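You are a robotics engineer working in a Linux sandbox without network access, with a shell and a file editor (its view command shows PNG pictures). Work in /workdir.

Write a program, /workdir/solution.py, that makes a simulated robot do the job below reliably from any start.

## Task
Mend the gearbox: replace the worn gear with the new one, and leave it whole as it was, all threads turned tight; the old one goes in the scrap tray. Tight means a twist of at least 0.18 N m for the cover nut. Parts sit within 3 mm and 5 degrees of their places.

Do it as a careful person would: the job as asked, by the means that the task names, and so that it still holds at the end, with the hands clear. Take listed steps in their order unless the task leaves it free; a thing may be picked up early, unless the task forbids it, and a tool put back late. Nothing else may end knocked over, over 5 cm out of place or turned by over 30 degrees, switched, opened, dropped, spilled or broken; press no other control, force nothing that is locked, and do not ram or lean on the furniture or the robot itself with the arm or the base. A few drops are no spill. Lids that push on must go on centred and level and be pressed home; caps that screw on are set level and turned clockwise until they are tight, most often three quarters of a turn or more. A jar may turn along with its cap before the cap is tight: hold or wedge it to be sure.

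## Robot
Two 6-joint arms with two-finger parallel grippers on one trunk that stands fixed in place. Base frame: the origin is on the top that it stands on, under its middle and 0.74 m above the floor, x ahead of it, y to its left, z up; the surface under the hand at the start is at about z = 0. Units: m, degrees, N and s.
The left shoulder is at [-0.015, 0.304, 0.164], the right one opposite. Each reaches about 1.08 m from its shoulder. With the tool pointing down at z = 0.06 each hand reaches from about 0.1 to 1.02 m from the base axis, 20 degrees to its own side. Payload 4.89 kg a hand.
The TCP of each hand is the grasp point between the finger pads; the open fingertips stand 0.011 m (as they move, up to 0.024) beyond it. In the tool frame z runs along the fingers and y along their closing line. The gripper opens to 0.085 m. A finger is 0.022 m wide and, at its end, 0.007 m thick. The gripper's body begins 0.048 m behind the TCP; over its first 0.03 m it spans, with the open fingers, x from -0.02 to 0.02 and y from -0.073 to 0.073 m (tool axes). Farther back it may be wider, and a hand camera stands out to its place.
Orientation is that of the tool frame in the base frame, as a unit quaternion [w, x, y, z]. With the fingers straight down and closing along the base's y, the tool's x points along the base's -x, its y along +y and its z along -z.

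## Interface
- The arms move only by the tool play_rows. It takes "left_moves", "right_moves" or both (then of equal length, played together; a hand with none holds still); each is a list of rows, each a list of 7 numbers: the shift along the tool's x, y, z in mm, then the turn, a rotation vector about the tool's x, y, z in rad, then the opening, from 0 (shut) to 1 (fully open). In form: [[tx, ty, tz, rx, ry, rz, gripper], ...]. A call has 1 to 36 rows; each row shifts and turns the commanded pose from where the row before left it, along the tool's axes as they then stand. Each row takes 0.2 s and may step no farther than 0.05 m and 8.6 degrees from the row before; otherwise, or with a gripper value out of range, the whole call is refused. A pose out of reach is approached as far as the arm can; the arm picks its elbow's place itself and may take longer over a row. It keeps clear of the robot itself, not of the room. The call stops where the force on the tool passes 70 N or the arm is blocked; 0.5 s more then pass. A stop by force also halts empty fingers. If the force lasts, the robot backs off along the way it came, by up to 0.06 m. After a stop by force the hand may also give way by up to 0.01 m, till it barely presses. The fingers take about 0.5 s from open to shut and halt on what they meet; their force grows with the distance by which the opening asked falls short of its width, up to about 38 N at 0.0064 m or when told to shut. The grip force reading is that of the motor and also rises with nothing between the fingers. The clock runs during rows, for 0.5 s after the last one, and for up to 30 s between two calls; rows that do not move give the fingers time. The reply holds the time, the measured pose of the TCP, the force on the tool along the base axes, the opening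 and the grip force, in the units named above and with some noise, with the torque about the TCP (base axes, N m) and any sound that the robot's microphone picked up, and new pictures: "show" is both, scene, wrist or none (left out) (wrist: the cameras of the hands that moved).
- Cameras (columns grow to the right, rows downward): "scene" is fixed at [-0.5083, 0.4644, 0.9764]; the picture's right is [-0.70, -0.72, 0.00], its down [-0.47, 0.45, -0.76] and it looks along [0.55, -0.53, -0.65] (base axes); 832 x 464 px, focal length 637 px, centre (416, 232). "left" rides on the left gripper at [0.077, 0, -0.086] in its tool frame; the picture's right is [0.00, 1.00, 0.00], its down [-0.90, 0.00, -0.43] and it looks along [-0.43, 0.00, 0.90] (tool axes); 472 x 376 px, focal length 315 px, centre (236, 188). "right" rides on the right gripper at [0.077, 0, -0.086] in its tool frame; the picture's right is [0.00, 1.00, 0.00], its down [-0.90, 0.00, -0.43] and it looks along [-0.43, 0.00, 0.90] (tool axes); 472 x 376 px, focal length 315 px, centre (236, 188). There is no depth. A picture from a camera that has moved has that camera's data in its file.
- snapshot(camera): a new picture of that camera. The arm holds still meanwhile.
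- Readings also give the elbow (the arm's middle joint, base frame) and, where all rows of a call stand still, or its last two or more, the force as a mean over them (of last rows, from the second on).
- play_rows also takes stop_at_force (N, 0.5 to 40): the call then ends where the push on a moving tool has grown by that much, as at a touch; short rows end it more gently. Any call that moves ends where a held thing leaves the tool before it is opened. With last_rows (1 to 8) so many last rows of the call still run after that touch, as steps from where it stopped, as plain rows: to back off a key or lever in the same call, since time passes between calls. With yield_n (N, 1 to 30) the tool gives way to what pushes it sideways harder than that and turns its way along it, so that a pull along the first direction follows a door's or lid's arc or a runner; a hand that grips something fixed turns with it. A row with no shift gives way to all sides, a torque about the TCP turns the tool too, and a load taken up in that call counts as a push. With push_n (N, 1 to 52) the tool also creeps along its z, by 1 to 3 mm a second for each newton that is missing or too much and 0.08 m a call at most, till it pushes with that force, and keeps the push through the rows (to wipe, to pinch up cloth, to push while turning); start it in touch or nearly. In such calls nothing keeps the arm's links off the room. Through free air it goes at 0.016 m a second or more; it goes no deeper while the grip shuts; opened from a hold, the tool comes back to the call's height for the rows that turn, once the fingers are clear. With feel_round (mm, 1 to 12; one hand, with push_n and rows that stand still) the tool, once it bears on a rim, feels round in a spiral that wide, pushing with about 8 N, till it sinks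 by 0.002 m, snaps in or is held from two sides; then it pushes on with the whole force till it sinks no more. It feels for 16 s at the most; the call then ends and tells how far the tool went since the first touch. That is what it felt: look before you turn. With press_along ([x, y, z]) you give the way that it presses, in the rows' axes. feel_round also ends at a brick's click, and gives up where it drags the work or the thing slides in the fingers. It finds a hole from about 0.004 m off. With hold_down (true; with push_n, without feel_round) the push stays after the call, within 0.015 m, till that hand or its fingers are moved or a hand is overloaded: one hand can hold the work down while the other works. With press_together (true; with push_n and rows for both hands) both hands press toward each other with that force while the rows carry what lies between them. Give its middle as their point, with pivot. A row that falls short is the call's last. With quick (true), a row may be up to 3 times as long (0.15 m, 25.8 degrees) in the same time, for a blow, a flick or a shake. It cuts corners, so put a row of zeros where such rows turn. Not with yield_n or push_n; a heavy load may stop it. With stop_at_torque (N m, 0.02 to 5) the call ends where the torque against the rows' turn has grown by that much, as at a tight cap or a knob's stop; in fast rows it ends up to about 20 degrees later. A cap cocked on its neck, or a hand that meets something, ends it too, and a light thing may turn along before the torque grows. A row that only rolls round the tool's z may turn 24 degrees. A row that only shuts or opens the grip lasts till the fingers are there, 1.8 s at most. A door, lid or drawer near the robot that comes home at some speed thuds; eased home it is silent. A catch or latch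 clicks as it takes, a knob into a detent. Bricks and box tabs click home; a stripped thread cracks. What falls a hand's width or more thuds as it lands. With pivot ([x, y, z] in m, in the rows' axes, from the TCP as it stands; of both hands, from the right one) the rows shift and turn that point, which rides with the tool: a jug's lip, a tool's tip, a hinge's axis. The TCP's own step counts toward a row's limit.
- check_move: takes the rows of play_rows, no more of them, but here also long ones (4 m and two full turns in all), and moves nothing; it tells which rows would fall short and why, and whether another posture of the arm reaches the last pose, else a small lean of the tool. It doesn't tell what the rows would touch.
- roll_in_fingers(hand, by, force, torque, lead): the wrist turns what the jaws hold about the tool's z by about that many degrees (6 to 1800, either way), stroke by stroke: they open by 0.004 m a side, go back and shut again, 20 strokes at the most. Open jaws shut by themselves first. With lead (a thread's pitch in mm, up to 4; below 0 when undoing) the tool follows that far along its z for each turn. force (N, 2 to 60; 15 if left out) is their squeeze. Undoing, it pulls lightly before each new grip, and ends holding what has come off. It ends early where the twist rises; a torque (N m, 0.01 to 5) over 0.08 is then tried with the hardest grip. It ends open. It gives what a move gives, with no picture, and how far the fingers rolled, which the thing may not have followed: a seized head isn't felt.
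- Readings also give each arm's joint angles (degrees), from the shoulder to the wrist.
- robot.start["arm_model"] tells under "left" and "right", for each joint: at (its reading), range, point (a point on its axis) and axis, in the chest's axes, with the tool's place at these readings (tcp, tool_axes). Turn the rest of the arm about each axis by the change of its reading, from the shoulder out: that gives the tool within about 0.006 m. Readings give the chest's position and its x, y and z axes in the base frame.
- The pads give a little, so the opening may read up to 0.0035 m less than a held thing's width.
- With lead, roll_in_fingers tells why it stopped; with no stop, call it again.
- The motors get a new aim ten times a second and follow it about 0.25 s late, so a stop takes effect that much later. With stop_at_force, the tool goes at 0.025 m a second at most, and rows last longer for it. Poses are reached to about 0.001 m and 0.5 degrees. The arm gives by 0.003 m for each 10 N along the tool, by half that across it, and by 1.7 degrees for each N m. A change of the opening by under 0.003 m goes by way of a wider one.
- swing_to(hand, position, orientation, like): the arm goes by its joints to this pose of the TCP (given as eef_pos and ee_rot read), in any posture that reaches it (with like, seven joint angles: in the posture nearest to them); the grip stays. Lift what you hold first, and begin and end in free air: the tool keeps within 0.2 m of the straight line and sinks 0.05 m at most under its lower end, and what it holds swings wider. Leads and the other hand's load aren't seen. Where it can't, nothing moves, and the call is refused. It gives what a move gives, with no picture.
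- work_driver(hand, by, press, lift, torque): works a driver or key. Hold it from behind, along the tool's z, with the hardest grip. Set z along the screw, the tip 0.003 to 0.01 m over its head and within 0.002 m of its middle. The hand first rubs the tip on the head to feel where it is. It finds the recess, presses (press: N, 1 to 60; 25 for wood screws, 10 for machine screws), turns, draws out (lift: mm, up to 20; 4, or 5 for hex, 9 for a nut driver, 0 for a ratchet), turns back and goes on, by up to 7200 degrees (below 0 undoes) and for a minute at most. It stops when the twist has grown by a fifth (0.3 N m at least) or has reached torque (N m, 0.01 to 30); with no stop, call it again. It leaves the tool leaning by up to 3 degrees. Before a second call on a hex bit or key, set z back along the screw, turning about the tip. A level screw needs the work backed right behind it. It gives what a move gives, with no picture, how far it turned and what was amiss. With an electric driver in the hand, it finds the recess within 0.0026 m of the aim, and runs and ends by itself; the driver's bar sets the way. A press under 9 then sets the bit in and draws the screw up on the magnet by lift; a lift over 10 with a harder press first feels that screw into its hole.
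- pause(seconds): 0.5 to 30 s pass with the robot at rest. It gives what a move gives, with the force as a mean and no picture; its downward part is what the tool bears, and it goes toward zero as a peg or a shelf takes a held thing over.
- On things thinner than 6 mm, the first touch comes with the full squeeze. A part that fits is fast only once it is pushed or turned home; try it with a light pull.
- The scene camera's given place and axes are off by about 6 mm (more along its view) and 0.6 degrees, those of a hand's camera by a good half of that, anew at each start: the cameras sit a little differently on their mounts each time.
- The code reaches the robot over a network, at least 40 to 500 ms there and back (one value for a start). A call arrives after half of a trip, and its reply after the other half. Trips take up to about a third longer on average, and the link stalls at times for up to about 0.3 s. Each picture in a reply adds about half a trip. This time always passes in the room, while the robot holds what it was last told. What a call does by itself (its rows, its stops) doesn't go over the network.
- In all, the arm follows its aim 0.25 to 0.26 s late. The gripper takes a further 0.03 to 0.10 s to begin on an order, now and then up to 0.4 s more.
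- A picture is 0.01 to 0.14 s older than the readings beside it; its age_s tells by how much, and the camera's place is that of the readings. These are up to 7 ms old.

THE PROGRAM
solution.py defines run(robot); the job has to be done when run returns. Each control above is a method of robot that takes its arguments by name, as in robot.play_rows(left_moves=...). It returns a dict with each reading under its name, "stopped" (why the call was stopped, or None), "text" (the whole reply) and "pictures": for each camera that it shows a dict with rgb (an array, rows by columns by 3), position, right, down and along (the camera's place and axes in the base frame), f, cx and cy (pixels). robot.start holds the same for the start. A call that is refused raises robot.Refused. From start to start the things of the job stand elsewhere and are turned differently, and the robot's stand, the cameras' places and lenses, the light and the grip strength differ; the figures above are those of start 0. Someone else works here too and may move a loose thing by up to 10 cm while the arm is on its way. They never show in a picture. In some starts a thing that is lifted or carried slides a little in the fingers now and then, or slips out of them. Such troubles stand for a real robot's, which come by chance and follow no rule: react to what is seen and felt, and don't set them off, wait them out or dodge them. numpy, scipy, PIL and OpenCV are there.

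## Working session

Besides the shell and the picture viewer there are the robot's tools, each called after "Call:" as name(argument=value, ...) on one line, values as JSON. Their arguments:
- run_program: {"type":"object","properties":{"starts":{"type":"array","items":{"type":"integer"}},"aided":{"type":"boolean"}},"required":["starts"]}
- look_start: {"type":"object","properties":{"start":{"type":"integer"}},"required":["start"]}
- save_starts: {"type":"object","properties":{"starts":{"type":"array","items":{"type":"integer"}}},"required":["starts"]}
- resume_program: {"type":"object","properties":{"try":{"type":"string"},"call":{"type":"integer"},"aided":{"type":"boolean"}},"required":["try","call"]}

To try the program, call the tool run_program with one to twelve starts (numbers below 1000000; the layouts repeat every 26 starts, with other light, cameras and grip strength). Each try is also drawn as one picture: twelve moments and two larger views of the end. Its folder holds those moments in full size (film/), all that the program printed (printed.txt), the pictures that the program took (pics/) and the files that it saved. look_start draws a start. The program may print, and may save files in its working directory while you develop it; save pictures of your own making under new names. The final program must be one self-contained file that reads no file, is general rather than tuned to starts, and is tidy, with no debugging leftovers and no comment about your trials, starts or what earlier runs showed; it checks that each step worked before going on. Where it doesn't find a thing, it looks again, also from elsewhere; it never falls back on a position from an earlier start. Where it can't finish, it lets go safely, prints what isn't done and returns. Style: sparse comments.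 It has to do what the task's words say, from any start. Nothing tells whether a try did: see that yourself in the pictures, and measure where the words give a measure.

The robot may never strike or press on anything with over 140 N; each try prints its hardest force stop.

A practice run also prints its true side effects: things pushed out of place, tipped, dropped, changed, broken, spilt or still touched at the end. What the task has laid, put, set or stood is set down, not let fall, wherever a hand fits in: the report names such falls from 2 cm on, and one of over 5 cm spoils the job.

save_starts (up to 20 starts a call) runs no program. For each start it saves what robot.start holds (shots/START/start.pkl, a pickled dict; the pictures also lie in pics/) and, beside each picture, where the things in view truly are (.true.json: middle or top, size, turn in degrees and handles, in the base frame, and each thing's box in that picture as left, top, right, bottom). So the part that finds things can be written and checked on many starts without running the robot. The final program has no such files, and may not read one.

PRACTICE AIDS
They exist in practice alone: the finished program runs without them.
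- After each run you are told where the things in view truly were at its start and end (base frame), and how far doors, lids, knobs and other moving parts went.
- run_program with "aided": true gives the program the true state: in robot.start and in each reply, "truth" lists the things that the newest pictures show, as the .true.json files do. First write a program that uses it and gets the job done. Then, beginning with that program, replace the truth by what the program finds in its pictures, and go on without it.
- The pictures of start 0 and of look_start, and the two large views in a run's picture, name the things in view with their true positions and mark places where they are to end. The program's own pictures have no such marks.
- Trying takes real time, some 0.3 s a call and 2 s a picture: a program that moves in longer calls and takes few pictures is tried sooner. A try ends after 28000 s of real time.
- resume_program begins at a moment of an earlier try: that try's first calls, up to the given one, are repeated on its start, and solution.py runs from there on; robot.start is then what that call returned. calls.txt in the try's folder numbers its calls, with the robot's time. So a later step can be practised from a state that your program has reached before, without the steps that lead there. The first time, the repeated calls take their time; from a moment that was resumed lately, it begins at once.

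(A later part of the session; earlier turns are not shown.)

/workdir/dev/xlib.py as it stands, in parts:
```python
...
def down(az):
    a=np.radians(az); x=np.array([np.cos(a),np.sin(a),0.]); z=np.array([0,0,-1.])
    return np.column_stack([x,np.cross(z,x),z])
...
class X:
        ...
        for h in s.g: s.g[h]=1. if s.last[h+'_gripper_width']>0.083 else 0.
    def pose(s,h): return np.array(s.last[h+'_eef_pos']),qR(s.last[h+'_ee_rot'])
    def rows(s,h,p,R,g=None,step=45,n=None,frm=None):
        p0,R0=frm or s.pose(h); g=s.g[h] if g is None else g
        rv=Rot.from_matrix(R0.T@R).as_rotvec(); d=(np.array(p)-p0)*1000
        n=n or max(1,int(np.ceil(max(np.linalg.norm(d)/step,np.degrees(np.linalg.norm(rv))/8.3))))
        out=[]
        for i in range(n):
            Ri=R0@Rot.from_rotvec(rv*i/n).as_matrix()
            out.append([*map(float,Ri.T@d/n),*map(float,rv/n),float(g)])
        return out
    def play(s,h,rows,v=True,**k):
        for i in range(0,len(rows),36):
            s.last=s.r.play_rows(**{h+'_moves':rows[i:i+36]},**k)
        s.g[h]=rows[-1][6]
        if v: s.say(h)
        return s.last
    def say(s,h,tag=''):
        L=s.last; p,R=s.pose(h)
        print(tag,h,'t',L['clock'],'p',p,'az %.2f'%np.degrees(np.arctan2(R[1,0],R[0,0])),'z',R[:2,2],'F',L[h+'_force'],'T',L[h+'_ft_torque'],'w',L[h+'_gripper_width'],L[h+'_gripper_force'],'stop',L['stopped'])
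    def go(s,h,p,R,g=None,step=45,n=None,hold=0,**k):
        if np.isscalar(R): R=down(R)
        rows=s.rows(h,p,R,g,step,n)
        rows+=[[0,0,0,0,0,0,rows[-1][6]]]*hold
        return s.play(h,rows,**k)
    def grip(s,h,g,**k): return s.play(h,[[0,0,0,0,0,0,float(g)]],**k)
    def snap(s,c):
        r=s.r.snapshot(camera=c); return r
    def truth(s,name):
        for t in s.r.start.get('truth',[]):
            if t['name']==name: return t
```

```bash
cd /workdir; ls runs/004_start20 runs/004_start20/pics; cut -c1-330 runs/004_start20/printed.txt | head -100; cat runs/004_start20/calls.txt | cut -c1-200 | head
```

```text
runs/004_start20:
calls.txt
film
film.png
pics
printed.txt
solution.py

runs/004_start20/pics:
000_left.json
000_left.png
000_right.json
000_right.png
000_scene.json
000_scene.png
003_right.json
003_right.png
005_right.json
005_right.png
005_scene.json
005_scene.png
006_right.json
006_right.png
007_right.json
007_right.png
008_right.json
008_right.png
010_right.json
010_right.png
011_right.json
011_right.png
013_right.json
013_right.png
019_right.json
019_right.png
020_right.json
020_right.png
[{'name': 'gearbox housing', 'centre': [0.224, -0.017, 0.029], 'size': [0.196, 0.076, 0.057], 'yaw': -90.0, 'tilt': 0, 'foot_top_z': [0.0, 0.057]}, {'name': 'new gear', 'centre': [0.09, 0.208, 0.009], 'size': [0.04, 0.04, 0.018], 'yaw': 118.0, 'tilt': 0, 'foot_top_z': [0.0, 0.018]}, {'name': 'gearbox cover', 'centre': [0.224, -0
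['Refused', 'start']
 right t 1.4 p [ 0.5851 -0.2521  0.3604] az 180.00 z [0.002 0.   ] F [-1.1, -0.2, 1.3] T [-0.01, 0.0, 0.02] w 0.0849 0.1 stop None
clock: 1.4
left_eef_pos: [0.5266, 0.1938, 0.2811]
left_ee_rot: [0.0, 0.0, 1.0, 0.0]
left_force: [0.1, -0.4, 0.7]
left_ft_torque: [0.0, -0.01, 0.0]
left_gripper_width: 0.0853
left_gripper_force: 0.0
left_joint angles: [10.9, 1.9, 0.0, 97.7, 99.7, 90.0, 10.9]
left_elbow: [0.0719, 0.4103, 0.5886]
right_eef_pos: [0.5851, -0.2521, 0.3604]
right_ee_rot: [0.001, 0.0, 1.0, 0.0]
right_force: [-1.1, -0.2, 1.3]
right_ft_torque: [-0.01, 0.0, 0.02]
right_gripper_width: 0.0849
right_gripper_force: 0.1
right_joint angles: [3.7, 5.8, 0.0, 82.0, 87.8, 90.0, 3.7]
right_elbow: [0.1023, -0.4112, 0.5878]
right joints allow a turn about the tool's z of: [170.0, -170.0]
chest position: [0.0001, -0.0001, 0.1639]
chest axes: [[1.0, 0.0, 0.0], [0.0, 1.0, 0.0], [0.0, 0.0, 1.0]]
dict_keys(['stopped', 'text', 'clock', 'left_eef_pos', 'left_ee_rot', 'left_force', 'left_ft_torque', 'left_gripper_width', 'left_gripper_force', 'left_joint angles', 'left_elbow', 'right_eef_pos', 'right_ee_rot', 'right_force', 'right_ft_torque', 'right_gripper_width', 'right_gripper_force', 'right_joint angles', 'right_elbow',
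 right t 4.8 p [ 0.2401 -0.1478  0.3603] az -89.84 z [-0.0028  0.0028] F [-0.5, 1.1, -0.3] T [0.0, 0.01, 0.0] w 0.0849 0.1 stop None
taken dict_keys(['stopped', 'text', 'taken', 'truth', 'pictures'])
 right t 7.5 p [ 0.2246 -0.0366  0.1998] az -90.00 z [ 0.     -0.0057] F [0.2, -0.3, 0.6] T [-0.01, 0.02, 0.02] w 0.0849 0.1 stop None
 right t 9.5 p [ 0.2251 -0.0342  0.1203] az -90.00 z [ 0.     -0.0028] F [-1.0, 0.2, -0.2] T [0.01, -0.01, 0.04] w 0.0849 0.0 stop None
 right t 10.9 p [ 0.2235 -0.0361  0.0849] az -90.00 z [-0.0028  0.0057] F [-0.2, 0.2, 0.3] T [-0.02, -0.02, 0.01] w 0.0849 0.0 stop None
clock: 10.9
left_eef_pos: [0.5266, 0.1938, 0.2812]
left_ee_rot: [0.0, 0.0, 1.0, 0.0]
left_force: [-0.5, -0.3, -0.6]
left_ft_torque: [-0.01, 0.02, 0.01]
left_gripper_width: 0.0853
left_gripper_force: 0.0
left_joint angles: [10.9, 1.9, 0.0, 97.7, 99.7, 90.0, 10.9]
left_elbow: [0.0719, 0.4103, 0.5886]
right_eef_pos: [0.2235, -0.0361, 0.0849]
right_ee_rot: [-0.001, 0.707, -0.707, -0.003]
right_force: [-0.2, 0.2, 0.3]
right_ft_torque: [-0.02, -0.02, 0.01]
right_gripper_width: 0.0849
right_gripper_force: 0.0
right_joint angles: [48.0, 0.4, 0.0, 131.6, 132.1, 89.7, -41.9]
right_elbow: [0.0574, -0.4127, 0.5873]
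right joints allow a turn about the tool's z of: [210.0, -130.0]
chest position: [0.0001, -0.0001, 0.1639]
chest axes: [[1.0, 0.0, 0.0], [0.0, 1.0, 0.0], [0.0, 0.0, 1.0]]
[{'name': 'gearbox housing', 'centre': [0.224, -0.017, 0.029], 'size': [0.196, 0.076, 0.057], 'yaw': -90.0, 'tilt': 0, 'foot_top_z': [0.0, 0.057]}, {'name': 'new gear', 'centre': [0.09, 0.208, 0.009], 'size': [0.04, 0.04, 0.018], 'yaw': 118.0, 'tilt': 0, 'foot_top_z': [0.0, 0.018]}, {'name': 'gearbox cover', 'centre': [0.224, -0
 right t 14.3 p [ 0.2232 -0.0341  0.0848] az -0.12 z [0.006 0.004] F [-0.4, -0.9, 0.2] T [0.01, 0.0, 0.01] w 0.0849 0.0 stop None
 right t 17.8 p [ 0.2245 -0.0345  0.0853] az -90.16 z [-0.0042 -0.0014] F [0.0, -0.4, 0.7] T [0.0, -0.04, 0.01] w 0.0849 0.0 stop None
 right t 21.2 p [ 0.2239 -0.0352  0.0851] az 179.89 z [0.    0.002] F [-0.8, 0.3, -0.1] T [0.02, 0.04, -0.07] w 0.0849 0.1 stop None
 right t 24.6 p [ 0.2244 -0.0353  0.0851] az 89.84 z [ 0.0014 -0.0014] F [0.8, 0.4, -0.3] T [-0.04, -0.02, -0.01] w 0.0849 0.0 stop None
 right t 28.2 p [ 0.224  -0.0352  0.0848] az -179.43 z [-0.002 -0.006] F [-0.1, 0.3, 0.0] T [-0.04, -0.02, 0.0] w 0.0849 0.0 stop None
 right t 31.3 p [ 0.2232 -0.0355  0.0849] az -90.16 z [0. 0.] F [-0.7, -0.2, -0.2] T [-0.02, -0.01, -0.02] w 0.0849 0.1 stop None
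 right t 34.6 p [ 0.2245 -0.0347  0.0856] az 0.11 z [0.004 0.004] F [-0.3, -0.4, 0.3] T [-0.01, -0.02, 0.0] w 0.0849 0.1 stop None
 right t 36.1 p [ 0.1533 -0.0363  0.1004] az -0.00 z [-0.002 -0.004] F [0.0, -0.5, -0.3] T [-0.01, -0.03, -0.01] w 0.0849 0.1 stop None
 right t 38.2 p [ 0.1616 -0.0183  0.2495] az 0.00 z [-0.002  0.002] F [-0.9, 0.1, -0.3] T [-0.01, 0.0, -0.01] w 0.0849 0.1 stop None
360 0.01 26 right hand would fall short: row 19, 20, 21, 22, 23, 24, 25, 26 (row 19: the arm would meet the robot's body; short by 0.01 m and 0.0 degrees; no clear posture reaches the last pose from here)
360 0.05 25 right hand would fall short: row 19, 20, 21, 22, 23, 24, 25 (row 19: the arm would meet the robot's body; short by 0.006 m and 0.0 degrees; no clear posture reaches the last pose from here)
360 0.1 24 right hand would fall short: row 19, 20, 21, 22, 23, 24 (row 19: the arm would meet the robot's body; short by 0.004 m and 0.0 degrees; no clear posture reaches the last pose from here)
360 0.2 22 right hand would fall short: row 20, 21, 22 (row 20: the arm would meet the robot's body; short by 0.009 m and 0.0 degrees; no clear posture reaches the last pose from here; it does with the tool turned by [30.0, 0.0, 0.0] degrees about the base axes)
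360 0.3 22 right hand would fall short: row 22 (row 22: the arm would meet the robot's body; short by 0.005 m and 0.0 degrees; no clear posture reaches the last pose from here; it does with the tool turned by [-11.0, 11.0, 0.0] degrees about the base axes)
 right t 44.7 p [ 0.1996 -0.0017  0.1497] az -90.16 z [ 0.0028 -0.    ] F [-0.4, -0.2, -0.9] T [0.01, 0.0, 0.01] w 0.0849 0.1 stop None
270 0.01 24 right hand would fall short: row 12, 13, 14, 15, 16, 17, 18, 19, 20, 21, 22, 23, 24 (row 12: the arm would meet the robot's body; short by 0.008 m and 0.0 degrees; no clear posture reaches the last pose from here)
270 0.05 23 right hand would fall short: row 13, 14, 15, 16, 17, 18, 19, 20, 21, 22, 23 (row 13: the arm would meet the robot's body; short by 0.009 m and 0.0 degrees; no clear posture reaches the last pose from here)
270 0.1 22 right hand would fall short: row 14, 15, 16, 17, 18, 19, 20, 21, 22 (row 14: the arm would meet the robot's body; short by 0.004 m and 0.0 degrees; no clear posture reaches the last pose from here)
270 0.2 22 right hand would fall short: row 17, 18, 19, 20, 21, 22 (row 17: the arm would meet the robot's body; short by 0.01 m and 0.0 degrees; no clear posture reaches the last pose from here)
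270 0.3 24 right hand would fall short: row 21, 22, 23, 24 (row 21: the arm would meet the robot's body; short by 0.006 m and 0.0 degrees; no clear posture reaches the last pose from here)
 right t 50.6 p [0.1997 0.0012 0.1502] az -179.77 z [0.002 0.004] F [-0.7, -0.2, 0.3] T [-0.01, -0.02, 0.01] w 0.0849 0.0 stop None
180 0.01 24 right hand would fall short: row 14, 15, 16, 17, 18, 19, 20, 21, 22, 23, 24 (row 14: the arm would meet the robot's body; short by 0.01 m and 0.0 degrees; no clear posture reaches the last pose from here)
180 0.05 23 right hand would fall short: row 14, 15, 16, 17, 18, 19, 20, 21, 22, 23 (row 14: the arm would meet the robot's body; short by 0.01 m and 0.0 degrees; no clear posture reaches the last pose from here)
180 0.1 22 right hand would fall short: row 14, 15, 16, 17, 18, 19, 20, 21, 22 (row 14: the arm would meet the robot's body; short by 0.01 m and 0.0 degrees; no clear posture reaches the last pose from here; it does with the tool turned by [-21.0, 21.0, 0.0] degrees about the base axes)
180 0.2 22 right hand would fall short: row 16, 17, 18, 19, 20, 21, 22 (row 16: the arm would meet the robot's body; short by 0.007 m and 0.0 degrees; no clear posture reaches the last pose from here; it does with the tool turned by [-15.0, 0.0, 0.0] degrees about the base axes)
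180 0.3 24 right hand would fall short: row 21, 22, 23, 24 (row 21: the arm would meet the robot's body; short by 0.01 m and 0.0 degrees; no clear posture reaches the last pose from here; it does with the tool turned by [-30.0, 0.0, 0.0] degrees about the base axes)
 right t 54.5 p [ 0.2005 -0.0001  0.1501] az 179.66 z [-0.004 -0.002] F [0.8, 0.4, -0.7] T [-0.01, 0.01, 0.02] w 0.0849 0.1 stop None
 right t 56.0 p [ 0.2005 -0.0001  0.1502] az 179.77 z [-0.004  0.   ] F [0.4, 0.0, 0.3] T [0.0, -0.04, 0.01] w 0.0849 0.1 stop None
 right t 57.4 p [ 0.2005 -0.0001  0.1502] az 179.77 z [-0.004  0.   ] F [-0.3, -0.8, -0.9] T [0.02, 0.01, -0.02] w 0.0849 0.0 stop None
 right t 59.0 p [ 0.2005 -0.0001  0.1502] az 179.77 z [-0.004  0.   ] F [0.5, 0.3, 0.1] T [-0.07, 0.06, -0.01] w 0.0849 0.2 stop None
 right t 60.4 p [ 0.2005 -0.0001  0.1502] az 179.77 z [-0.004  0.   ] F [-1.0, -0.6, -0.4] T [0.02, 0.0, -0.01] w 0.0849 0.0 stop None
 right t 61.6 p [ 0.2005 -0.0001  0.1502] az 179.77 z [-0.004  0.   ] F [0.4, 1.0, -0.1] T [0.01, 0.02, 0.02] w 0.0849 0.0 stop None
 right t 62.9 p [ 0.2005 -0.0001  0.1502] az 179.77 z [-0.004  0.   ] F [-0.4, -0.4, -0.2] T [0.01, 0.0, 0.03] w 0.0849 0.1 stop None
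 right t 64.0 p [ 0.2005 -0.0001  0.1502] az 179.77 z [-0.004  0.   ] F [0.2, 0.3, -0.6] T [-0.01, 0.02, 0.03] w 0.0849 0.0 stop None
 right t 65.3 p [ 0.1991 -0.0001  0.1503] az 179.77 z [-0.004  0.   ] F [0.0, 0.4, -0.8] T [-0.01, -0.04, 0.05] w 0.0849 0.0 stop None
1 1.4 s play_rows
2 4.8 s play_rows
3 5.3 s snapshot
4 7.5 s play_rows
5 9.5 s play_rows
6 10.9 s play_rows
7 14.3 s play_rows
8 17.8 s play_rows
9 21.2 s play_rows
10 24.6 s play_rows
```

View /workdir/runs/004_start20/film.png

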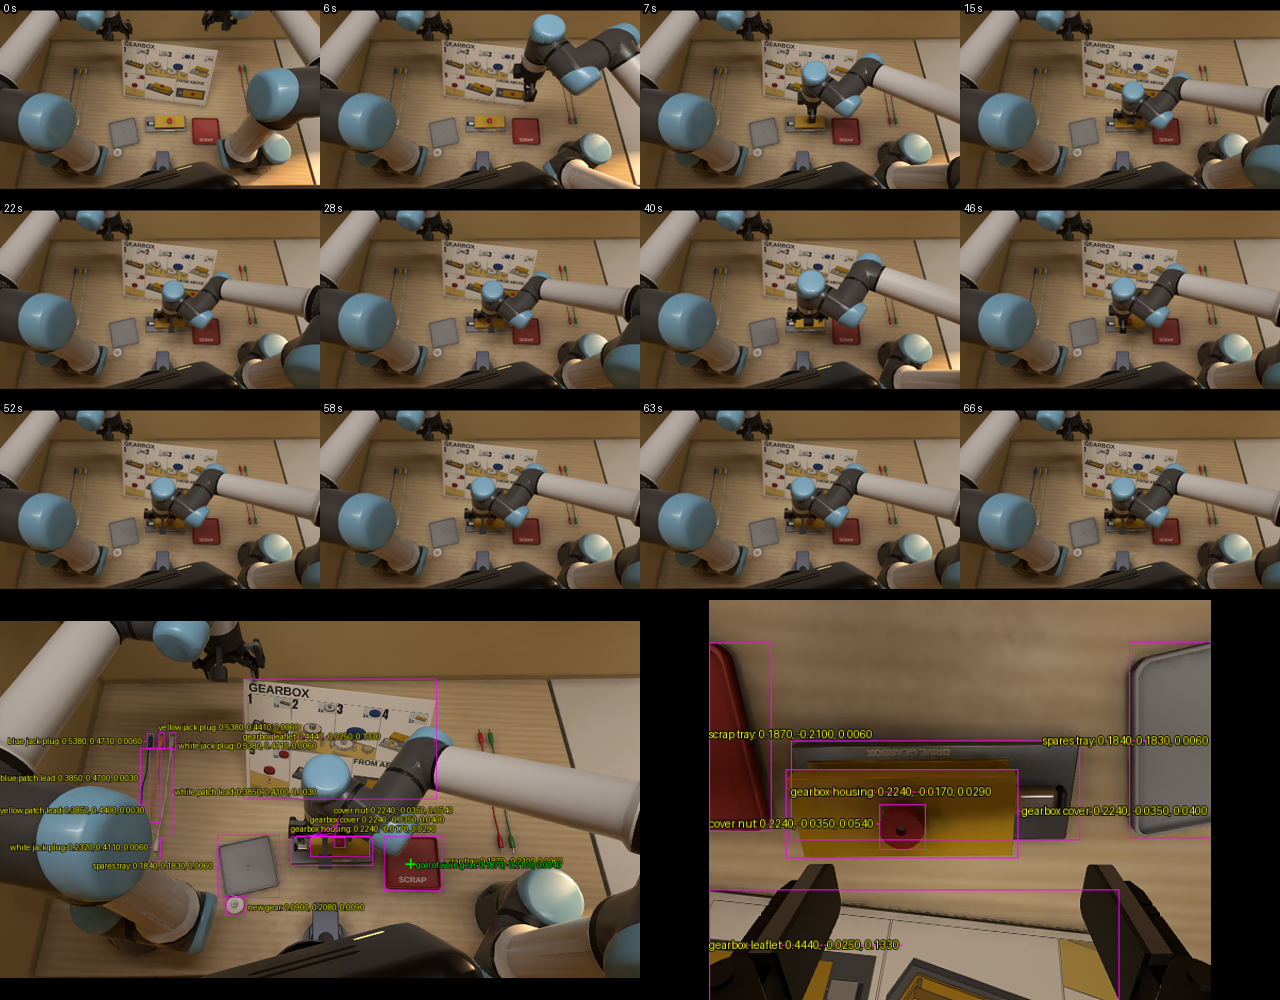

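```bash
cd /workdir; cat > dev/sheet.py <<'E'
import sys,glob,cv2,numpy as np,os
# usage: sheet.py rundir out cols scale names...
d,out,cols,sc=sys.argv[1],sys.argv[2],int(sys.argv[3]),float(sys.argv[4])
fs=[]
for n in sys.argv[5:]: fs+=sorted(glob.glob(f'{d}/pics/{n}*.png'))
if not sys.argv[5:]: fs=[f for f in sorted(glob.glob(f'{d}/pics/*.png')) if 'scene' not in f and '000_' not in f]
fs=[f for f in fs if 'scene' not in f]
ims=[]
for f in fs:
    im=cv2.imread(f); g=min(3,200/np.percentile(im,98)); im=cv2.convertScaleAbs(im,alpha=g)
    im=cv2.resize(im,None,fx=sc,fy=sc,interpolation=cv2.INTER_CUBIC if sc>1 else cv2.INTER_AREA)
    cv2.putText(im,os.path.basename(f)[:-4],(5,18),0,.55,(0,255,255),2); ims.append(im)
while len(ims)%cols: ims.append(ims[0]*0)
cv2.imwrite(out,np.vstack([np.hstack(ims[i:i+cols]) for i in range(0,len(ims),cols)]))
E
python3 dev/sheet.py runs/004_start20 dev/a.png 3 1.3 003 005 006 007 008 011 013 019 020
```

```text
(no output)
```

View /workdir/dev/a.png

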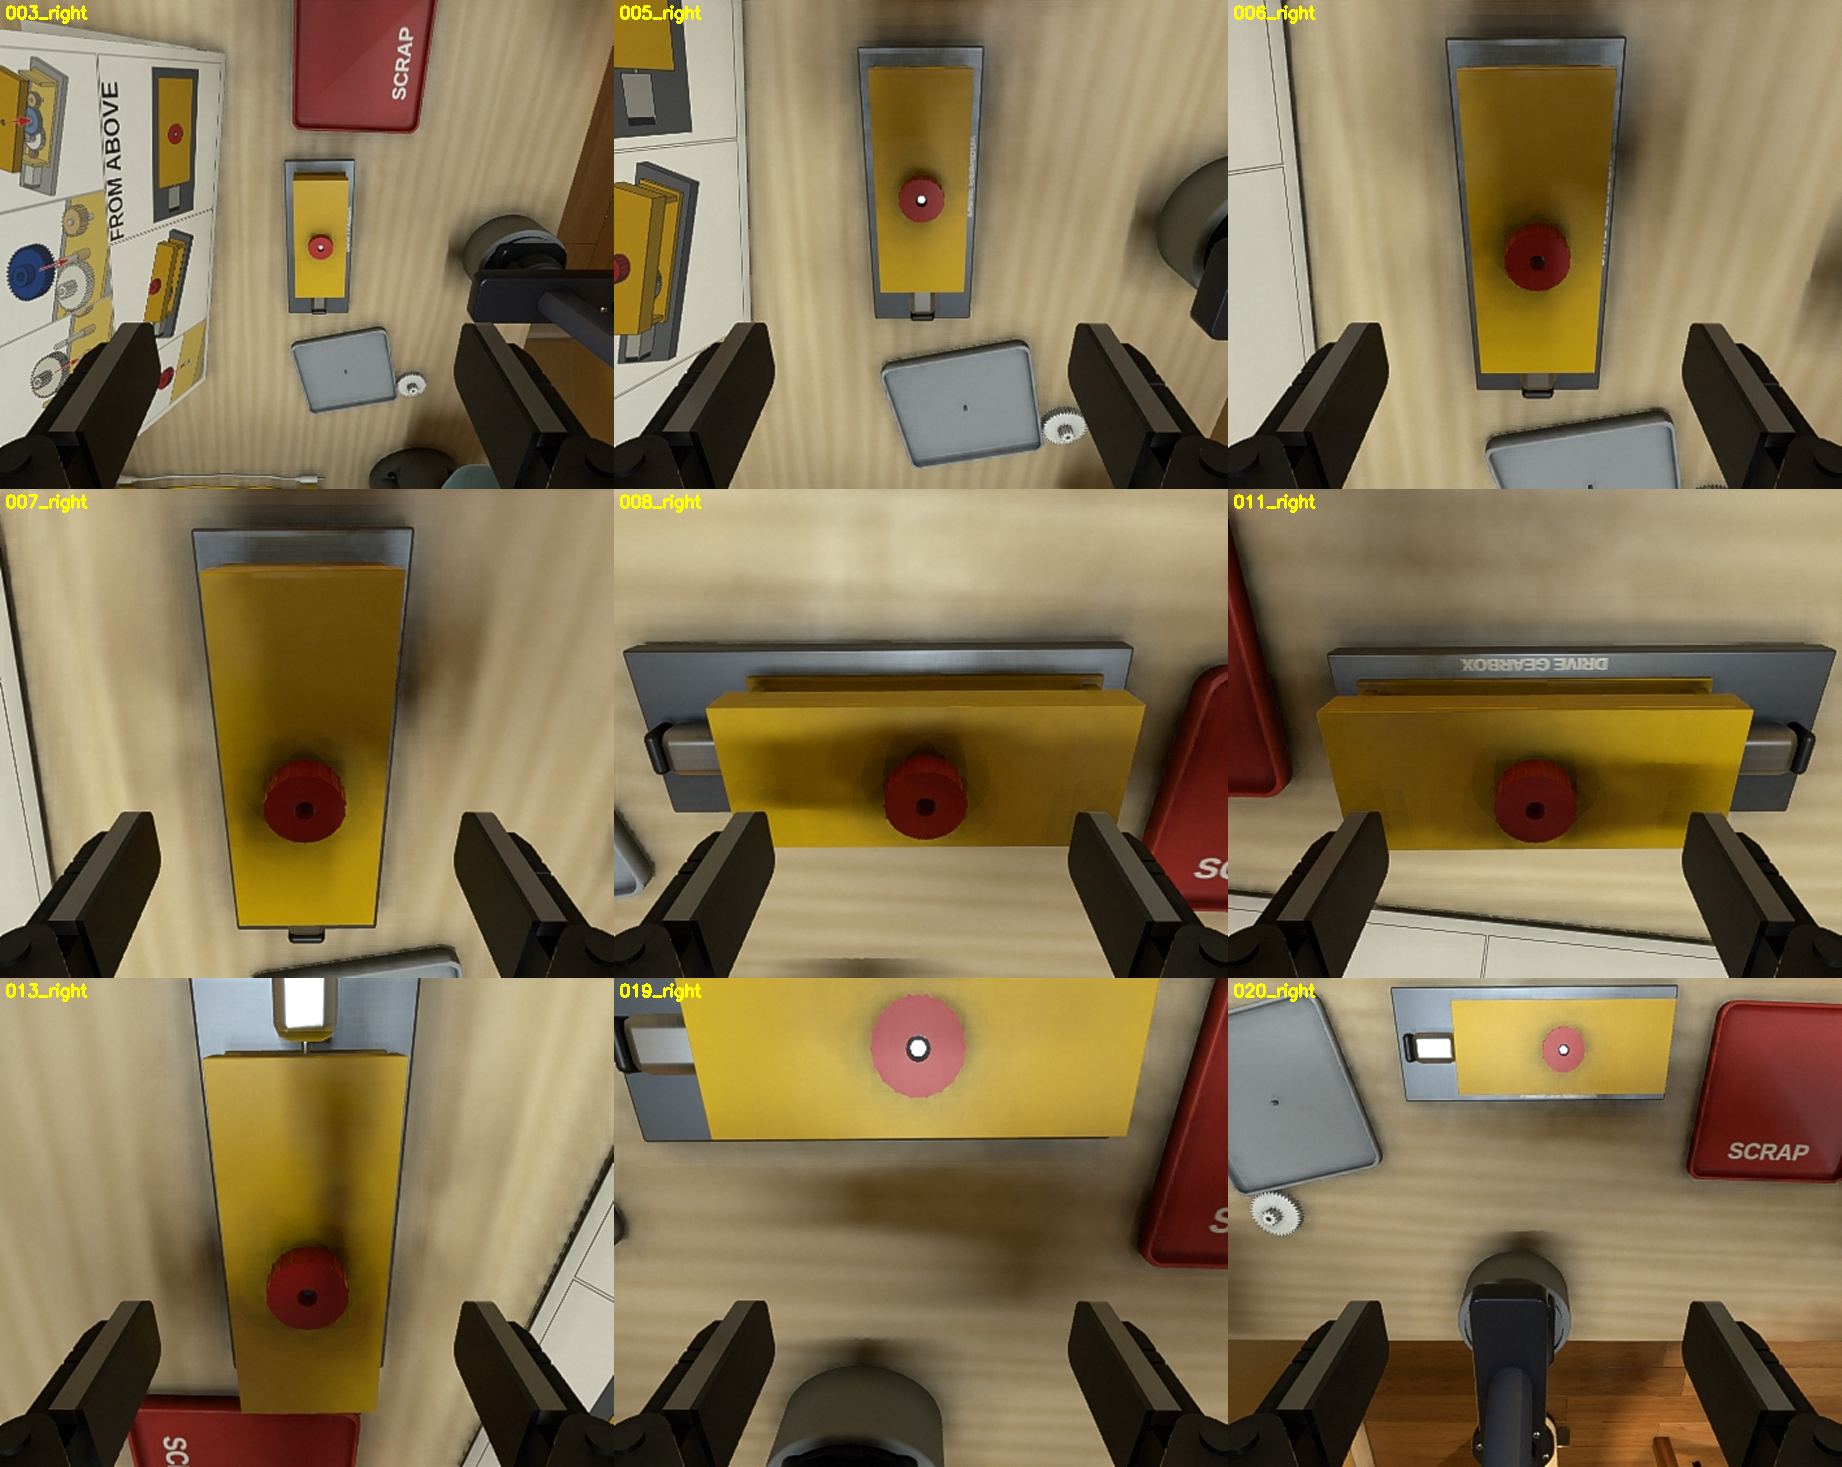

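```bash
cd /workdir; python3 - <<'E'
s=open('dev/xlib.py').read()
s=s.replace("def pose(s,h): return","def meas(s,h): return").replace("s.n=0\n","s.n=0; s.cmd={h:s.meas(h) for h in s.g}\n")
s=s.replace("    def rows(s","    def pose(s,h): return s.cmd[h]\n    def sync(s,h): s.cmd[h]=s.meas(h)\n    def rows(s")
s=s.replace("        s.g[h]=rows[-1][6]\n","""        s.g[h]=rows[-1][6]
        p,R=s.cmd[h]
        for r in rows: p=p+R@np.array(r[:3])/1000; R=R@Rot.from_rotvec(r[3:6]).as_matrix()
        s.cmd[h]=(p,R)
        if s.last['stopped'] or 'push_n' in k or 'yield_n' in k: s.sync(h)
""")
s=s.replace("L=s.last; p,R=s.pose(h)","L=s.last; p,R=s.meas(h)")
s=s.replace("print(tag,h,'t',L['clock'],'p',p,'az %.2f'%np.degrees(np.arctan2(R[1,0],R[0,0])),'z',R[:2,2],'F',L[h+'_force'],'T',L[h+'_ft_torque'],'w',L[h+'_gripper_width'],L[h+'_gripper_force'],'stop',L['stopped'])",
 "print(tag,h[0],L['clock'],p*1000,'e',np.round((p-s.cmd[h][0])*1000,1),'az%.1f'%np.degrees(np.arctan2(R[1,0],R[0,0])),np.round(np.degrees(R[:2,2]),1),'F',L[h+'_force'],'T',L[h+'_ft_torque'][2],'w',L[h+'_gripper_width'],L[h+'_gripper_force'],L['stopped'] or '',s.extra())")
s+='''    def extra(s):
        return ' | '.join(l for l in s.last['text'].split('\\n') if not l.startswith(('clock','left_','right_','chest','left joints','right joints')))
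'''
open('dev/xlib.py','w').write(s)
E
cat > dev/e2.py <<'E'
def run(robot):
    x=X(robot); h='right'
    nut=np.array(x.truth('cover nut')['centre']); yaw=x.truth('cover nut')['yaw']
    p,R=x.pose(h)
    x.go(h,[p[0],p[1],.36],R)
    x.go(h,[.24,-.15,.36],270)
    x.go(h,[.31,-.2,.1],360)
    x.go(h,[.13,-.09,.1],360)
    x.go(h,[.13,-.09,.05],360)
    for ax in range(3):
        for sg in (1,-1):
            for i in range(6):
                r=[0,0,0,0,0,0,1.]; r[ax]=sg*.4; x.play(h,[r])
    print('dirs')
    c=np.array([.13,-.09,.05])
    for d in ([1,0,0],[-1,0,0],[0,1,0],[0,-1,0],[0,0,1],[0,0,1],[0,0,4]):
        rows=x.rows(h,c+np.array(d)*.005,down(360))+[[0,0,0,0,0,0,1.]]
        rows+=x.rows(h,c,down(360),frm=(c+np.array(d)*.005,down(360)))
        x.play(h,rows)
    print('tips')
    for g in (1,.8,.66,.47,.3,.15,0):
        x.go(h,[.13,-.09,.03],360,g=g,hold=3,v=False)
        x.go(h,[.13,-.09,.005],360,step=1,stop_at_force=3)
        x.play(h,[[0,0,0,0,0,0,g]]*3)
    x.go(h,[.13,-.09,.1],360,g=.5)
    x.go(h,[nut[0],nut[1],.1],270,g=.5,show='wrist')
    x.go(h,[nut[0],nut[1],.074],270,g=.5,show='wrist')
    x.grip(h,0.26,show='wrist')
    for i in range(4):
        x.last=robot.roll_in_fingers(hand=h,by=-360,force=30,lead=-1.0); x.sync(h); x.say(h); x.snap(h)
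        if x.last[h+'_gripper_force']>3: break
E
cat dev/xlib.py dev/e2.py > solution.py
```

```text
(no output)
```

Call:
run_program(starts=[20], aided=true)

```text
start 20: the program ran to its end; ended at 267 s after 81 calls; force stops 0; side effects: none; picture: runs/005_start20/film.png
truly, at the start (base frame, m): gearbox housing middle [0.224, -0.017, 0.029], turned -90.0 degrees; new gear middle [0.09, 0.208, 0.009], turned 118.0 degrees; gearbox cover middle [0.224, -0.035, 0.04], turned -90.0 degrees; cover nut middle [0.224, -0.035, 0.054], turned -90.0 degrees; scrap tray top [0.187, -0.21, 0.004], turned -92.0 degrees; gearbox leaflet middle [0.444, -0.025, 0.133], turned -99.0 degrees; red jack plug middle [0.538, -0.431, 0.006], turned -90.0 degrees; green jack plug middle [0.538, -0.459, 0.006], turned -90.0 degrees; white jack plug middle [0.538, 0.411, 0.006], turned -90.0 degrees; yellow jack plug middle [0.538, 0.441, 0.006], turned -90.0 degrees; red patch lead middle [0.385, -0.43, 0.003]; white patch lead middle [0.385, 0.41, 0.003]; blue jack plug middle [0.538, 0.471, 0.006], turned -90.0 degrees; green patch lead middle [0.385, -0.46, 0.003]; yellow patch lead middle [0.385, 0.44, 0.003]; blue patch lead middle [0.385, 0.47, 0.003]
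truly, at the end (base frame, m): gearbox housing middle [0.221, -0.019, 0.029], turned -91.0 degrees; new gear middle [0.09, 0.208, 0.009], turned 118.0 degrees; gearbox cover middle [0.221, -0.037, 0.04], turned -91.0 degrees; cover nut middle [0.221, -0.037, 0.058], turned -91.0 degrees; scrap tray middle [0.187, -0.189, 0.006], turned -92.0 degrees; gearbox leaflet middle [0.444, -0.025, 0.133], turned -99.0 degrees; spares tray middle [0.184, 0.183, 0.006], turned -77.0 degrees; white jack plug middle [0.538, 0.411, 0.006], turned -90.0 degrees; yellow jack plug middle [0.538, 0.441, 0.006], turned -90.0 degrees; white patch lead middle [0.385, 0.41, 0.003]; blue jack plug middle [0.538, 0.471, 0.006], turned -90.0 degrees; yellow patch lead middle [0.385, 0.44, 0.003]; red jack plug middle [0.232, -0.431, 0.006], turned -90.0 degrees; blue patch lead middle [0.385, 0.47, 0.003]; green jack plug middle [0.232, -0.459, 0.006], turned -90.0 degrees; red patch lead middle [0.385, -0.43, 0.003]
] F [-0.3, 0.7, 0.5] T -0.02 w 0.0251 0.1 stopped in row 8 (right hand): the force on the tool changed by as much as was asked; the commanded pose now lies on the row's line, as far along as the tool got stopped in row 8 (right hand): the force on the tool changed by as much as was asked; the commanded pose now lies on the row's line, as far along as the tool got
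 r 101.1 [131.  -90.   24.1] e [0. 0. 0.] az0.2 [-0.3  0.2] F [-0.8, -0.4, 1.2] T 0.02 w 0.0251 0.1  
 r 105.6 [129.9 -89.8  24.3] e [0. 0. 0.] az0.2 [ 0.2 -0.1] F [0.4, -0.1, -0.4] T -0.01 w 0.0124 0.0 stopped in row 7 (right hand): the force on the tool changed by as much as was asked; the commanded pose now lies on the row's line, as far along as the tool got stopped in row 7 (right hand): the force on the tool changed by as much as was asked; the commanded pose now lies on the row's line, as far along as the tool got
 r 107.3 [129.9 -89.8  24.3] e [0. 0. 0.] az0.2 [ 0.2 -0.1] F [0.4, 0.2, 0.4] T 0.02 w 0.0124 0.0  
 r 111.8 [129.1 -90.2  23.9] e [0. 0. 0.] az-0.3 [-0.3 -0.1] F [0.0, -0.3, 0.4] T -0.01 w 0.0001 24.8 stopped in row 8 (right hand): the force on the tool changed by as much as was asked; the commanded pose now lies on the row's line, as far along as the tool got stopped in row 8 (right hand): the force on the tool changed by as much as was asked; the commanded pose now lies on the row's line, as far along as the tool got
 r 113.4 [129.1 -90.1  23.9] e [0.  0.1 0. ] az-0.3 [-0.3 -0.1] F [0.0, 0.1, 0.3] T -0.01 w 0.0001 24.4  
 r 114.8 [129.9 -91.2 101.1] e [-0.1 -1.2  1.1] az0.2 [0.3 0.1] F [0.0, 0.2, -0.1] T 0.01 w 0.0432 0.1  
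 r 118.0 [223.6 -36.   99.9] e [-0.4 -1.  -0.1] az-89.8 [0.1 0.1] F [1.2, -0.4, -1.0] T 0.0 w 0.0432 0.0  
 r 119.5 [225.1 -35.3  73.2] e [ 1.1 -0.3 -0.8] az-89.8 [ 0.1 -0.1] F [-0.6, 0.7, 0.1] T -0.02 w 0.0432 0.0  
 r 121.1 [223.9 -35.7  73. ] e [-0.1 -0.7 -1. ] az-89.8 [ 0.1 -0.1] F [-0.1, -0.3, 0.0] T 0.02 w 0.0259 12.0  
 r 156.7 [223.6 -35.2  73.5] e [0. 0. 0.] az-90.0 [0.6 0. ] F [-0.9, 0.4, 0.2] T 0.03 w 0.0383 0.0  fingers rolled: -360.0 | strokes: 4
 r 193.8 [222.4 -36.5  74.4] e [0. 0. 0.] az-89.8 [0.7 0.2] F [0.1, 0.0, 0.5] T 0.01 w 0.0383 0.0  fingers rolled: -360.0 | strokes: 4
 r 230.0 [221.  -37.4  74.7] e [0. 0. 0.] az-89.8 [0.7 0.2] F [-0.2, 0.5, -0.3] T 0.02 w 0.0383 0.1  fingers rolled: -360.0 | strokes: 4
 r 266.1 [220.6 -37.5  75.2] e [0. 0. 0.] az-90.0 [0.5 0.6] F [0.3, 0.6, -0.2] T 0.0 w 0.038 0.1  fingers rolled: -360.0 | strokes: 4
```

```bash
cd /workdir; cut -c1-140 runs/005_start20/printed.txt | head -75
```

```text
 r 1.4 [ 585.  -252.2  360.4] e [-0.6 -1.1  0.4] az180.0 [0.1 0. ] F [-1.0, -0.2, 1.1] T 0.02 w 0.0849 0.1  
 r 4.8 [ 239.5 -149.   360.6] e [-0.5  1.   0.6] az-89.7 [ 0.2 -0.2] F [-0.5, 1.1, -0.3] T 0.0 w 0.0849 0.1  
 r 8.1 [ 310.9 -200.8  100.4] e [ 0.9 -0.8  0.4] az-0.1 [0.  0.1] F [-0.6, -0.6, 0.3] T 0.01 w 0.0849 0.0  
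 r 10.2 [129.9 -89.8 101.4] e [-0.1  0.2  1.4] az-0.1 [ 0.2 -0.1] F [0.1, -0.4, -1.1] T 0.0 w 0.0849 0.1  
 r 11.6 [130.2 -90.6  49.9] e [ 0.2 -0.6 -0.1] az-0.1 [-0.2  0. ] F [0.9, -0.3, -0.8] T -0.02 w 0.0849 0.1  
 r 12.8 [130.3 -90.4  50.1] e [-0.1 -0.4  0.1] az-0.1 [-0.1  0.1] F [0.2, -0.3, 0.1] T -0.03 w 0.0849 0.0  
 r 14.1 [130.9 -90.6  50.8] e [ 0.1 -0.6  0.8] az-0.1 [-0.1  0.1] F [-0.4, 0.4, 0.9] T 0.0 w 0.0849 0.1  
 r 15.4 [131.1 -89.5  50.9] e [-0.1  0.5  0.9] az-0.1 [-0.1  0.1] F [0.3, -0.3, -0.3] T 0.03 w 0.0849 0.1  
 r 16.8 [131.1 -89.5  50.9] e [-0.5  0.5  0.9] az-0.1 [-0.1  0.1] F [0.3, 0.5, -0.3] T 0.0 w 0.0849 0.1  
 r 18.1 [132.1 -89.4  51. ] e [0.1 0.6 1. ] az-0.1 [-0.1  0.1] F [0.2, -0.5, -0.1] T 0.0 w 0.0849 0.0  
 r 19.3 [132.1 -89.4  50.9] e [-0.3  0.6  0.9] az-0.1 [-0.1  0.1] F [-0.8, 0.3, -0.1] T -0.07 w 0.0849 0.1  
 r 20.6 [131.9 -89.5  49.9] e [-0.1  0.5 -0.1] az-0.1 [-0.1  0.1] F [-0.6, 0.2, 0.5] T 0.02 w 0.0849 0.0  
 r 21.9 [131.1 -89.5  50.9] e [-0.5  0.5  0.9] az-0.1 [-0.1  0.1] F [-0.3, -0.5, 0.3] T 0.0 w 0.0849 0.1  
 r 23.2 [131.1 -89.5  50.9] e [-0.1  0.5  0.9] az-0.1 [-0.1  0.1] F [-0.1, 0.2, -0.7] T -0.01 w 0.0849 0.1  
 r 24.5 [131.1 -89.5  50.9] e [0.3 0.5 0.9] az-0.1 [-0.1  0.1] F [-0.5, 0.3, 0.1] T -0.01 w 0.0849 0.0  
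 r 25.8 [131.1 -89.5  50.9] e [0.7 0.5 0.9] az-0.1 [-0.1  0.1] F [-0.1, 0.7, 0.4] T 0.0 w 0.0849 0.0  
 r 26.9 [129.9 -89.4  50.6] e [-0.1  0.6  0.6] az-0.1 [-0.1  0.1] F [-0.2, 0.1, -0.6] T -0.01 w 0.0849 0.1  
 r 28.2 [129.9 -90.7  50.5] e [-0.1 -0.3  0.5] az-0.1 [-0.1  0.1] F [0.6, 0.0, 0.0] T -0.01 w 0.0849 0.1  
 r 29.4 [129.9 -90.6  50.5] e [-0.1  0.2  0.5] az-0.1 [-0.1  0.1] F [-0.6, 0.0, 0.1] T -0.02 w 0.0849 0.0  
 r 30.6 [129.9 -90.6  50.5] e [-0.1  0.6  0.5] az-0.1 [-0.1  0.1] F [-0.9, 0.1, -0.1] T -0.01 w 0.0849 0.1  
 r 31.8 [129.9 -91.5  51.8] e [-0.1  0.1  1.8] az-0.1 [-0.1  0.1] F [-0.6, -0.2, 0.5] T 0.03 w 0.0849 0.0  
 r 33.1 [130.  -92.1  51. ] e [ 0.  -0.1  1. ] az-0.1 [-0.1  0.1] F [0.4, -0.6, 0.2] T -0.01 w 0.0849 0.0  
 r 34.4 [130.  -92.1  51. ] e [0.  0.3 1. ] az-0.1 [-0.1  0.1] F [-0.3, -0.6, -0.2] T -0.01 w 0.0849 0.0  
 r 35.6 [130.  -92.1  51. ] e [ 0.  -0.1  1. ] az-0.1 [-0.1  0.1] F [0.8, -0.3, 0.0] T 0.01 w 0.0849 0.1  
 r 36.9 [129.9 -91.1  50.8] e [-0.1  0.5  0.8] az-0.1 [-0.1  0.1] F [-0.2, 0.2, 0.1] T 0.03 w 0.0849 0.0  
 r 38.1 [129.9 -91.1  50.9] e [-0.1  0.1  0.9] az-0.1 [-0.1  0.1] F [-1.0, 0.2, -0.4] T 0.04 w 0.0849 0.0  
 r 39.5 [129.7 -90.4  50.7] e [-0.3  0.4  0.7] az-0.1 [-0.1  0.1] F [-0.5, 0.2, 0.5] T 0.01 w 0.0849 0.0  
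 r 40.7 [129.7 -90.4  50.7] e [-0.3  0.   0.7] az-0.1 [-0.1  0.1] F [0.3, 0.1, 0.3] T -0.07 w 0.0849 0.2  
 r 42.0 [129.7 -90.4  50.7] e [-0.3 -0.4  0.7] az-0.1 [-0.1  0.1] F [0.7, -0.3, -1.0] T -0.02 w 0.0849 0.0  
 r 43.2 [130.1 -90.1  49.8] e [ 0.1 -0.1  0.2] az-0.1 [-0.1  0.1] F [-0.3, -0.4, 0.4] T 0.01 w 0.0849 0.1  
 r 44.5 [130.1 -90.1  49.8] e [ 0.1 -0.1  0.6] az-0.1 [-0.1  0.1] F [-0.4, -0.2, 0.3] T 0.02 w 0.0849 0.0  
 r 45.7 [130.1 -90.1  49.8] e [ 0.1 -0.1  1. ] az-0.1 [-0.1  0.1] F [0.3, -0.6, -0.3] T 0.0 w 0.0849 0.0  
 r 47.1 [130.1 -90.1  49.8] e [ 0.1 -0.1  1.4] az-0.1 [-0.1  0.1] F [0.3, 0.0, 0.0] T -0.01 w 0.0849 0.2  
 r 48.2 [130.  -90.   48.9] e [0.  0.  0.9] az-0.1 [-0.1  0.1] F [0.4, -0.8, 0.0] T 0.0 w 0.0849 0.1  
 r 49.5 [129.9 -90.   48.9] e [-0.1  0.   1.3] az-0.1 [-0.1  0.1] F [-1.1, 0.5, 0.4] T 0.04 w 0.0849 0.1  
 r 50.8 [129.9 -90.   48.9] e [-0.1  0.   0.9] az-0.1 [-0.1  0.1] F [1.0, -0.2, 1.0] T -0.03 w 0.0849 0.0  
 r 52.2 [129.9 -90.   48.9] e [-0.1  0.   0.5] az-0.1 [-0.1  0.1] F [-0.3, 0.3, -0.4] T 0.02 w 0.0849 0.1  
 r 53.4 [129.9 -90.   48.9] e [-0.1  0.   0.1] az-0.1 [-0.1  0.1] F [0.4, 0.0, 0.6] T -0.02 w 0.0849 0.1  
 r 54.6 [129.7 -90.   49.9] e [-0.3  0.   0.7] az-0.1 [-0.1  0.1] F [0.2, 0.4, 1.2] T -0.02 w 0.0849 0.1  
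 r 55.9 [130.9 -90.2  49.9] e [ 0.9 -0.2  0.3] az-0.1 [-0.1  0.1] F [0.4, -0.2, 1.1] T -0.01 w 0.0849 0.0  
 r 57.1 [130.8 -90.1  50.8] e [ 0.8 -0.1  0.8] az-0.1 [-0.1  0.1] F [-0.3, -0.7, -0.1] T 0.0 w 0.0849 0.0  
dirs
 r 58.8 [130.2 -89.4  50.6] e [0.2 0.6 0.6] az-0.1 [-0.1  0.1] F [0.7, -0.3, 0.2] T 0.01 w 0.0849 0.1  
 r 60.4 [130.6 -88.8  51.5] e [0.6 1.2 1.5] az-0.1 [-0.1  0.1] F [0.1, 0.1, -0.3] T -0.01 w 0.0849 0.0  
 r 62.0 [130.6 -88.9  51.1] e [0.6 1.1 1.1] az-0.1 [-0.1  0.1] F [0.3, -0.1, -0.4] T -0.03 w 0.0849 0.1  
 r 63.7 [130.7 -89.2  50. ] e [0.7 0.8 0. ] az-0.1 [-0.1  0. ] F [0.6, -0.3, 0.7] T -0.01 w 0.0849 0.1  
 r 65.3 [130.2 -90.   50. ] e [0.2 0.  0. ] az-0.1 [-0.1  0.1] F [0.1, 0.2, 0.6] T 0.02 w 0.0849 0.0  
 r 67.0 [130.  -89.8  51.1] e [0.  0.2 1.1] az-0.1 [-0.1  0.1] F [0.3, 0.1, -1.1] T 0.02 w 0.0849 0.1  
 r 68.5 [129.6 -90.9  50.9] e [-0.4 -0.9  0.9] az-0.1 [-0.1  0. ] F [-1.0, 0.2, -0.1] T -0.02 w 0.0849 0.1  
tips
 r 74.7 [130.2 -89.8  17. ] e [0. 0. 0.] az-0.1 [-0.1  0. ] F [0.0, 0.4, 0.0] T -0.02 w 0.0849 0.2 stopped in row 16 (right hand): the force
 r 76.2 [130.2 -89.8  17. ] e [0. 0. 0.] az-0.1 [-0.1  0. ] F [0.6, 0.4, 0.8] T 0.0 w 0.0849 0.4  
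 r 81.4 [129.8 -89.9  22.5] e [0. 0. 0.] az-0.1 [-0.1 -0.1] F [-0.2, -0.6, 0.9] T -0.04 w 0.0686 0.1 stopped in row 10 (right hand): the for
 r 83.0 [129.8 -89.9  22.5] e [0. 0. 0.] az-0.1 [-0.1  0. ] F [-0.3, 0.5, 0.5] T -0.03 w 0.0686 0.3  
 r 87.4 [130.7 -89.8  25.8] e [0. 0. 0.] az0.2 [ 0.2 -0.1] F [-0.3, 0.2, 0.8] T -0.02 w 0.0564 0.1 stopped in row 7 (right hand): the force 
 r 89.1 [130.7 -89.8  25.8] e [0. 0. 0.] az0.2 [ 0.2 -0.1] F [-0.1, 0.8, 0.2] T 0.0 w 0.0564 0.0  
 r 93.0 [129.  -90.   28.5] e [0. 0. 0.] az-0.3 [0.2 0.2] F [-0.1, -0.2, 1.1] T 0.01 w 0.0403 0.1 stopped in row 4 (right hand): the force o
 r 94.8 [129.  -90.1  28.5] e [ 0.  -0.1  0. ] az-0.3 [0.2 0.2] F [0.2, 0.7, 0.6] T 0.0 w 0.0403 0.1  
 r 99.5 [131.  -90.   24.1] e [0. 0. 0.] az0.2 [-0.3  0.2] F [-0.3, 0.7, 0.5] T -0.02 w 0.0251 0.1 stopped in row 8 (right hand): the force 
 r 101.1 [131.  -90.   24.1] e [0. 0. 0.] az0.2 [-0.3  0.2] F [-0.8, -0.4, 1.2] T 0.02 w 0.0251 0.1  
 r 105.6 [129.9 -89.8  24.3] e [0. 0. 0.] az0.2 [ 0.2 -0.1] F [0.4, -0.1, -0.4] T -0.01 w 0.0124 0.0 stopped in row 7 (right hand): the forc
 r 107.3 [129.9 -89.8  24.3] e [0. 0. 0.] az0.2 [ 0.2 -0.1] F [0.4, 0.2, 0.4] T 0.02 w 0.0124 0.0  
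 r 111.8 [129.1 -90.2  23.9] e [0. 0. 0.] az-0.3 [-0.3 -0.1] F [0.0, -0.3, 0.4] T -0.01 w 0.0001 24.8 stopped in row 8 (right hand): the for
 r 113.4 [129.1 -90.1  23.9] e [0.  0.1 0. ] az-0.3 [-0.3 -0.1] F [0.0, 0.1, 0.3] T -0.01 w 0.0001 24.4  
 r 114.8 [129.9 -91.2 101.1] e [-0.1 -1.2  1.1] az0.2 [0.3 0.1] F [0.0, 0.2, -0.1] T 0.01 w 0.0432 0.1  
 r 118.0 [223.6 -36.   99.9] e [-0.4 -1.  -0.1] az-89.8 [0.1 0.1] F [1.2, -0.4, -1.0] T 0.0 w 0.0432 0.0  
 r 119.5 [225.1 -35.3  73.2] e [ 1.1 -0.3 -0.8] az-89.8 [ 0.1 -0.1] F [-0.6, 0.7, 0.1] T -0.02 w 0.0432 0.0  
 r 121.1 [223.9 -35.7  73. ] e [-0.1 -0.7 -1. ] az-89.8 [ 0.1 -0.1] F [-0.1, -0.3, 0.0] T 0.02 w 0.0259 12.0  
 r 156.7 [223.6 -35.2  73.5] e [0. 0. 0.] az-90.0 [0.6 0. ] F [-0.9, 0.4, 0.2] T 0.03 w 0.0383 0.0  fingers rolled: -360.0 | strokes: 4
 r 193.8 [222.4 -36.5  74.4] e [0. 0. 0.] az-89.8 [0.7 0.2] F [0.1, 0.0, 0.5] T 0.01 w 0.0383 0.0  fingers rolled: -360.0 | strokes: 4
 r 230.0 [221.  -37.4  74.7] e [0. 0. 0.] az-89.8 [0.7 0.2] F [-0.2, 0.5, -0.3] T 0.02 w 0.0383 0.1  fingers rolled: -360.0 | strokes: 4
 r 266.1 [220.6 -37.5  75.2] e [0. 0. 0.] az-90.0 [0.5 0.6] F [0.3, 0.6, -0.2] T 0.0 w 0.038 0.1  fingers rolled: -360.0 | strokes: 4
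```

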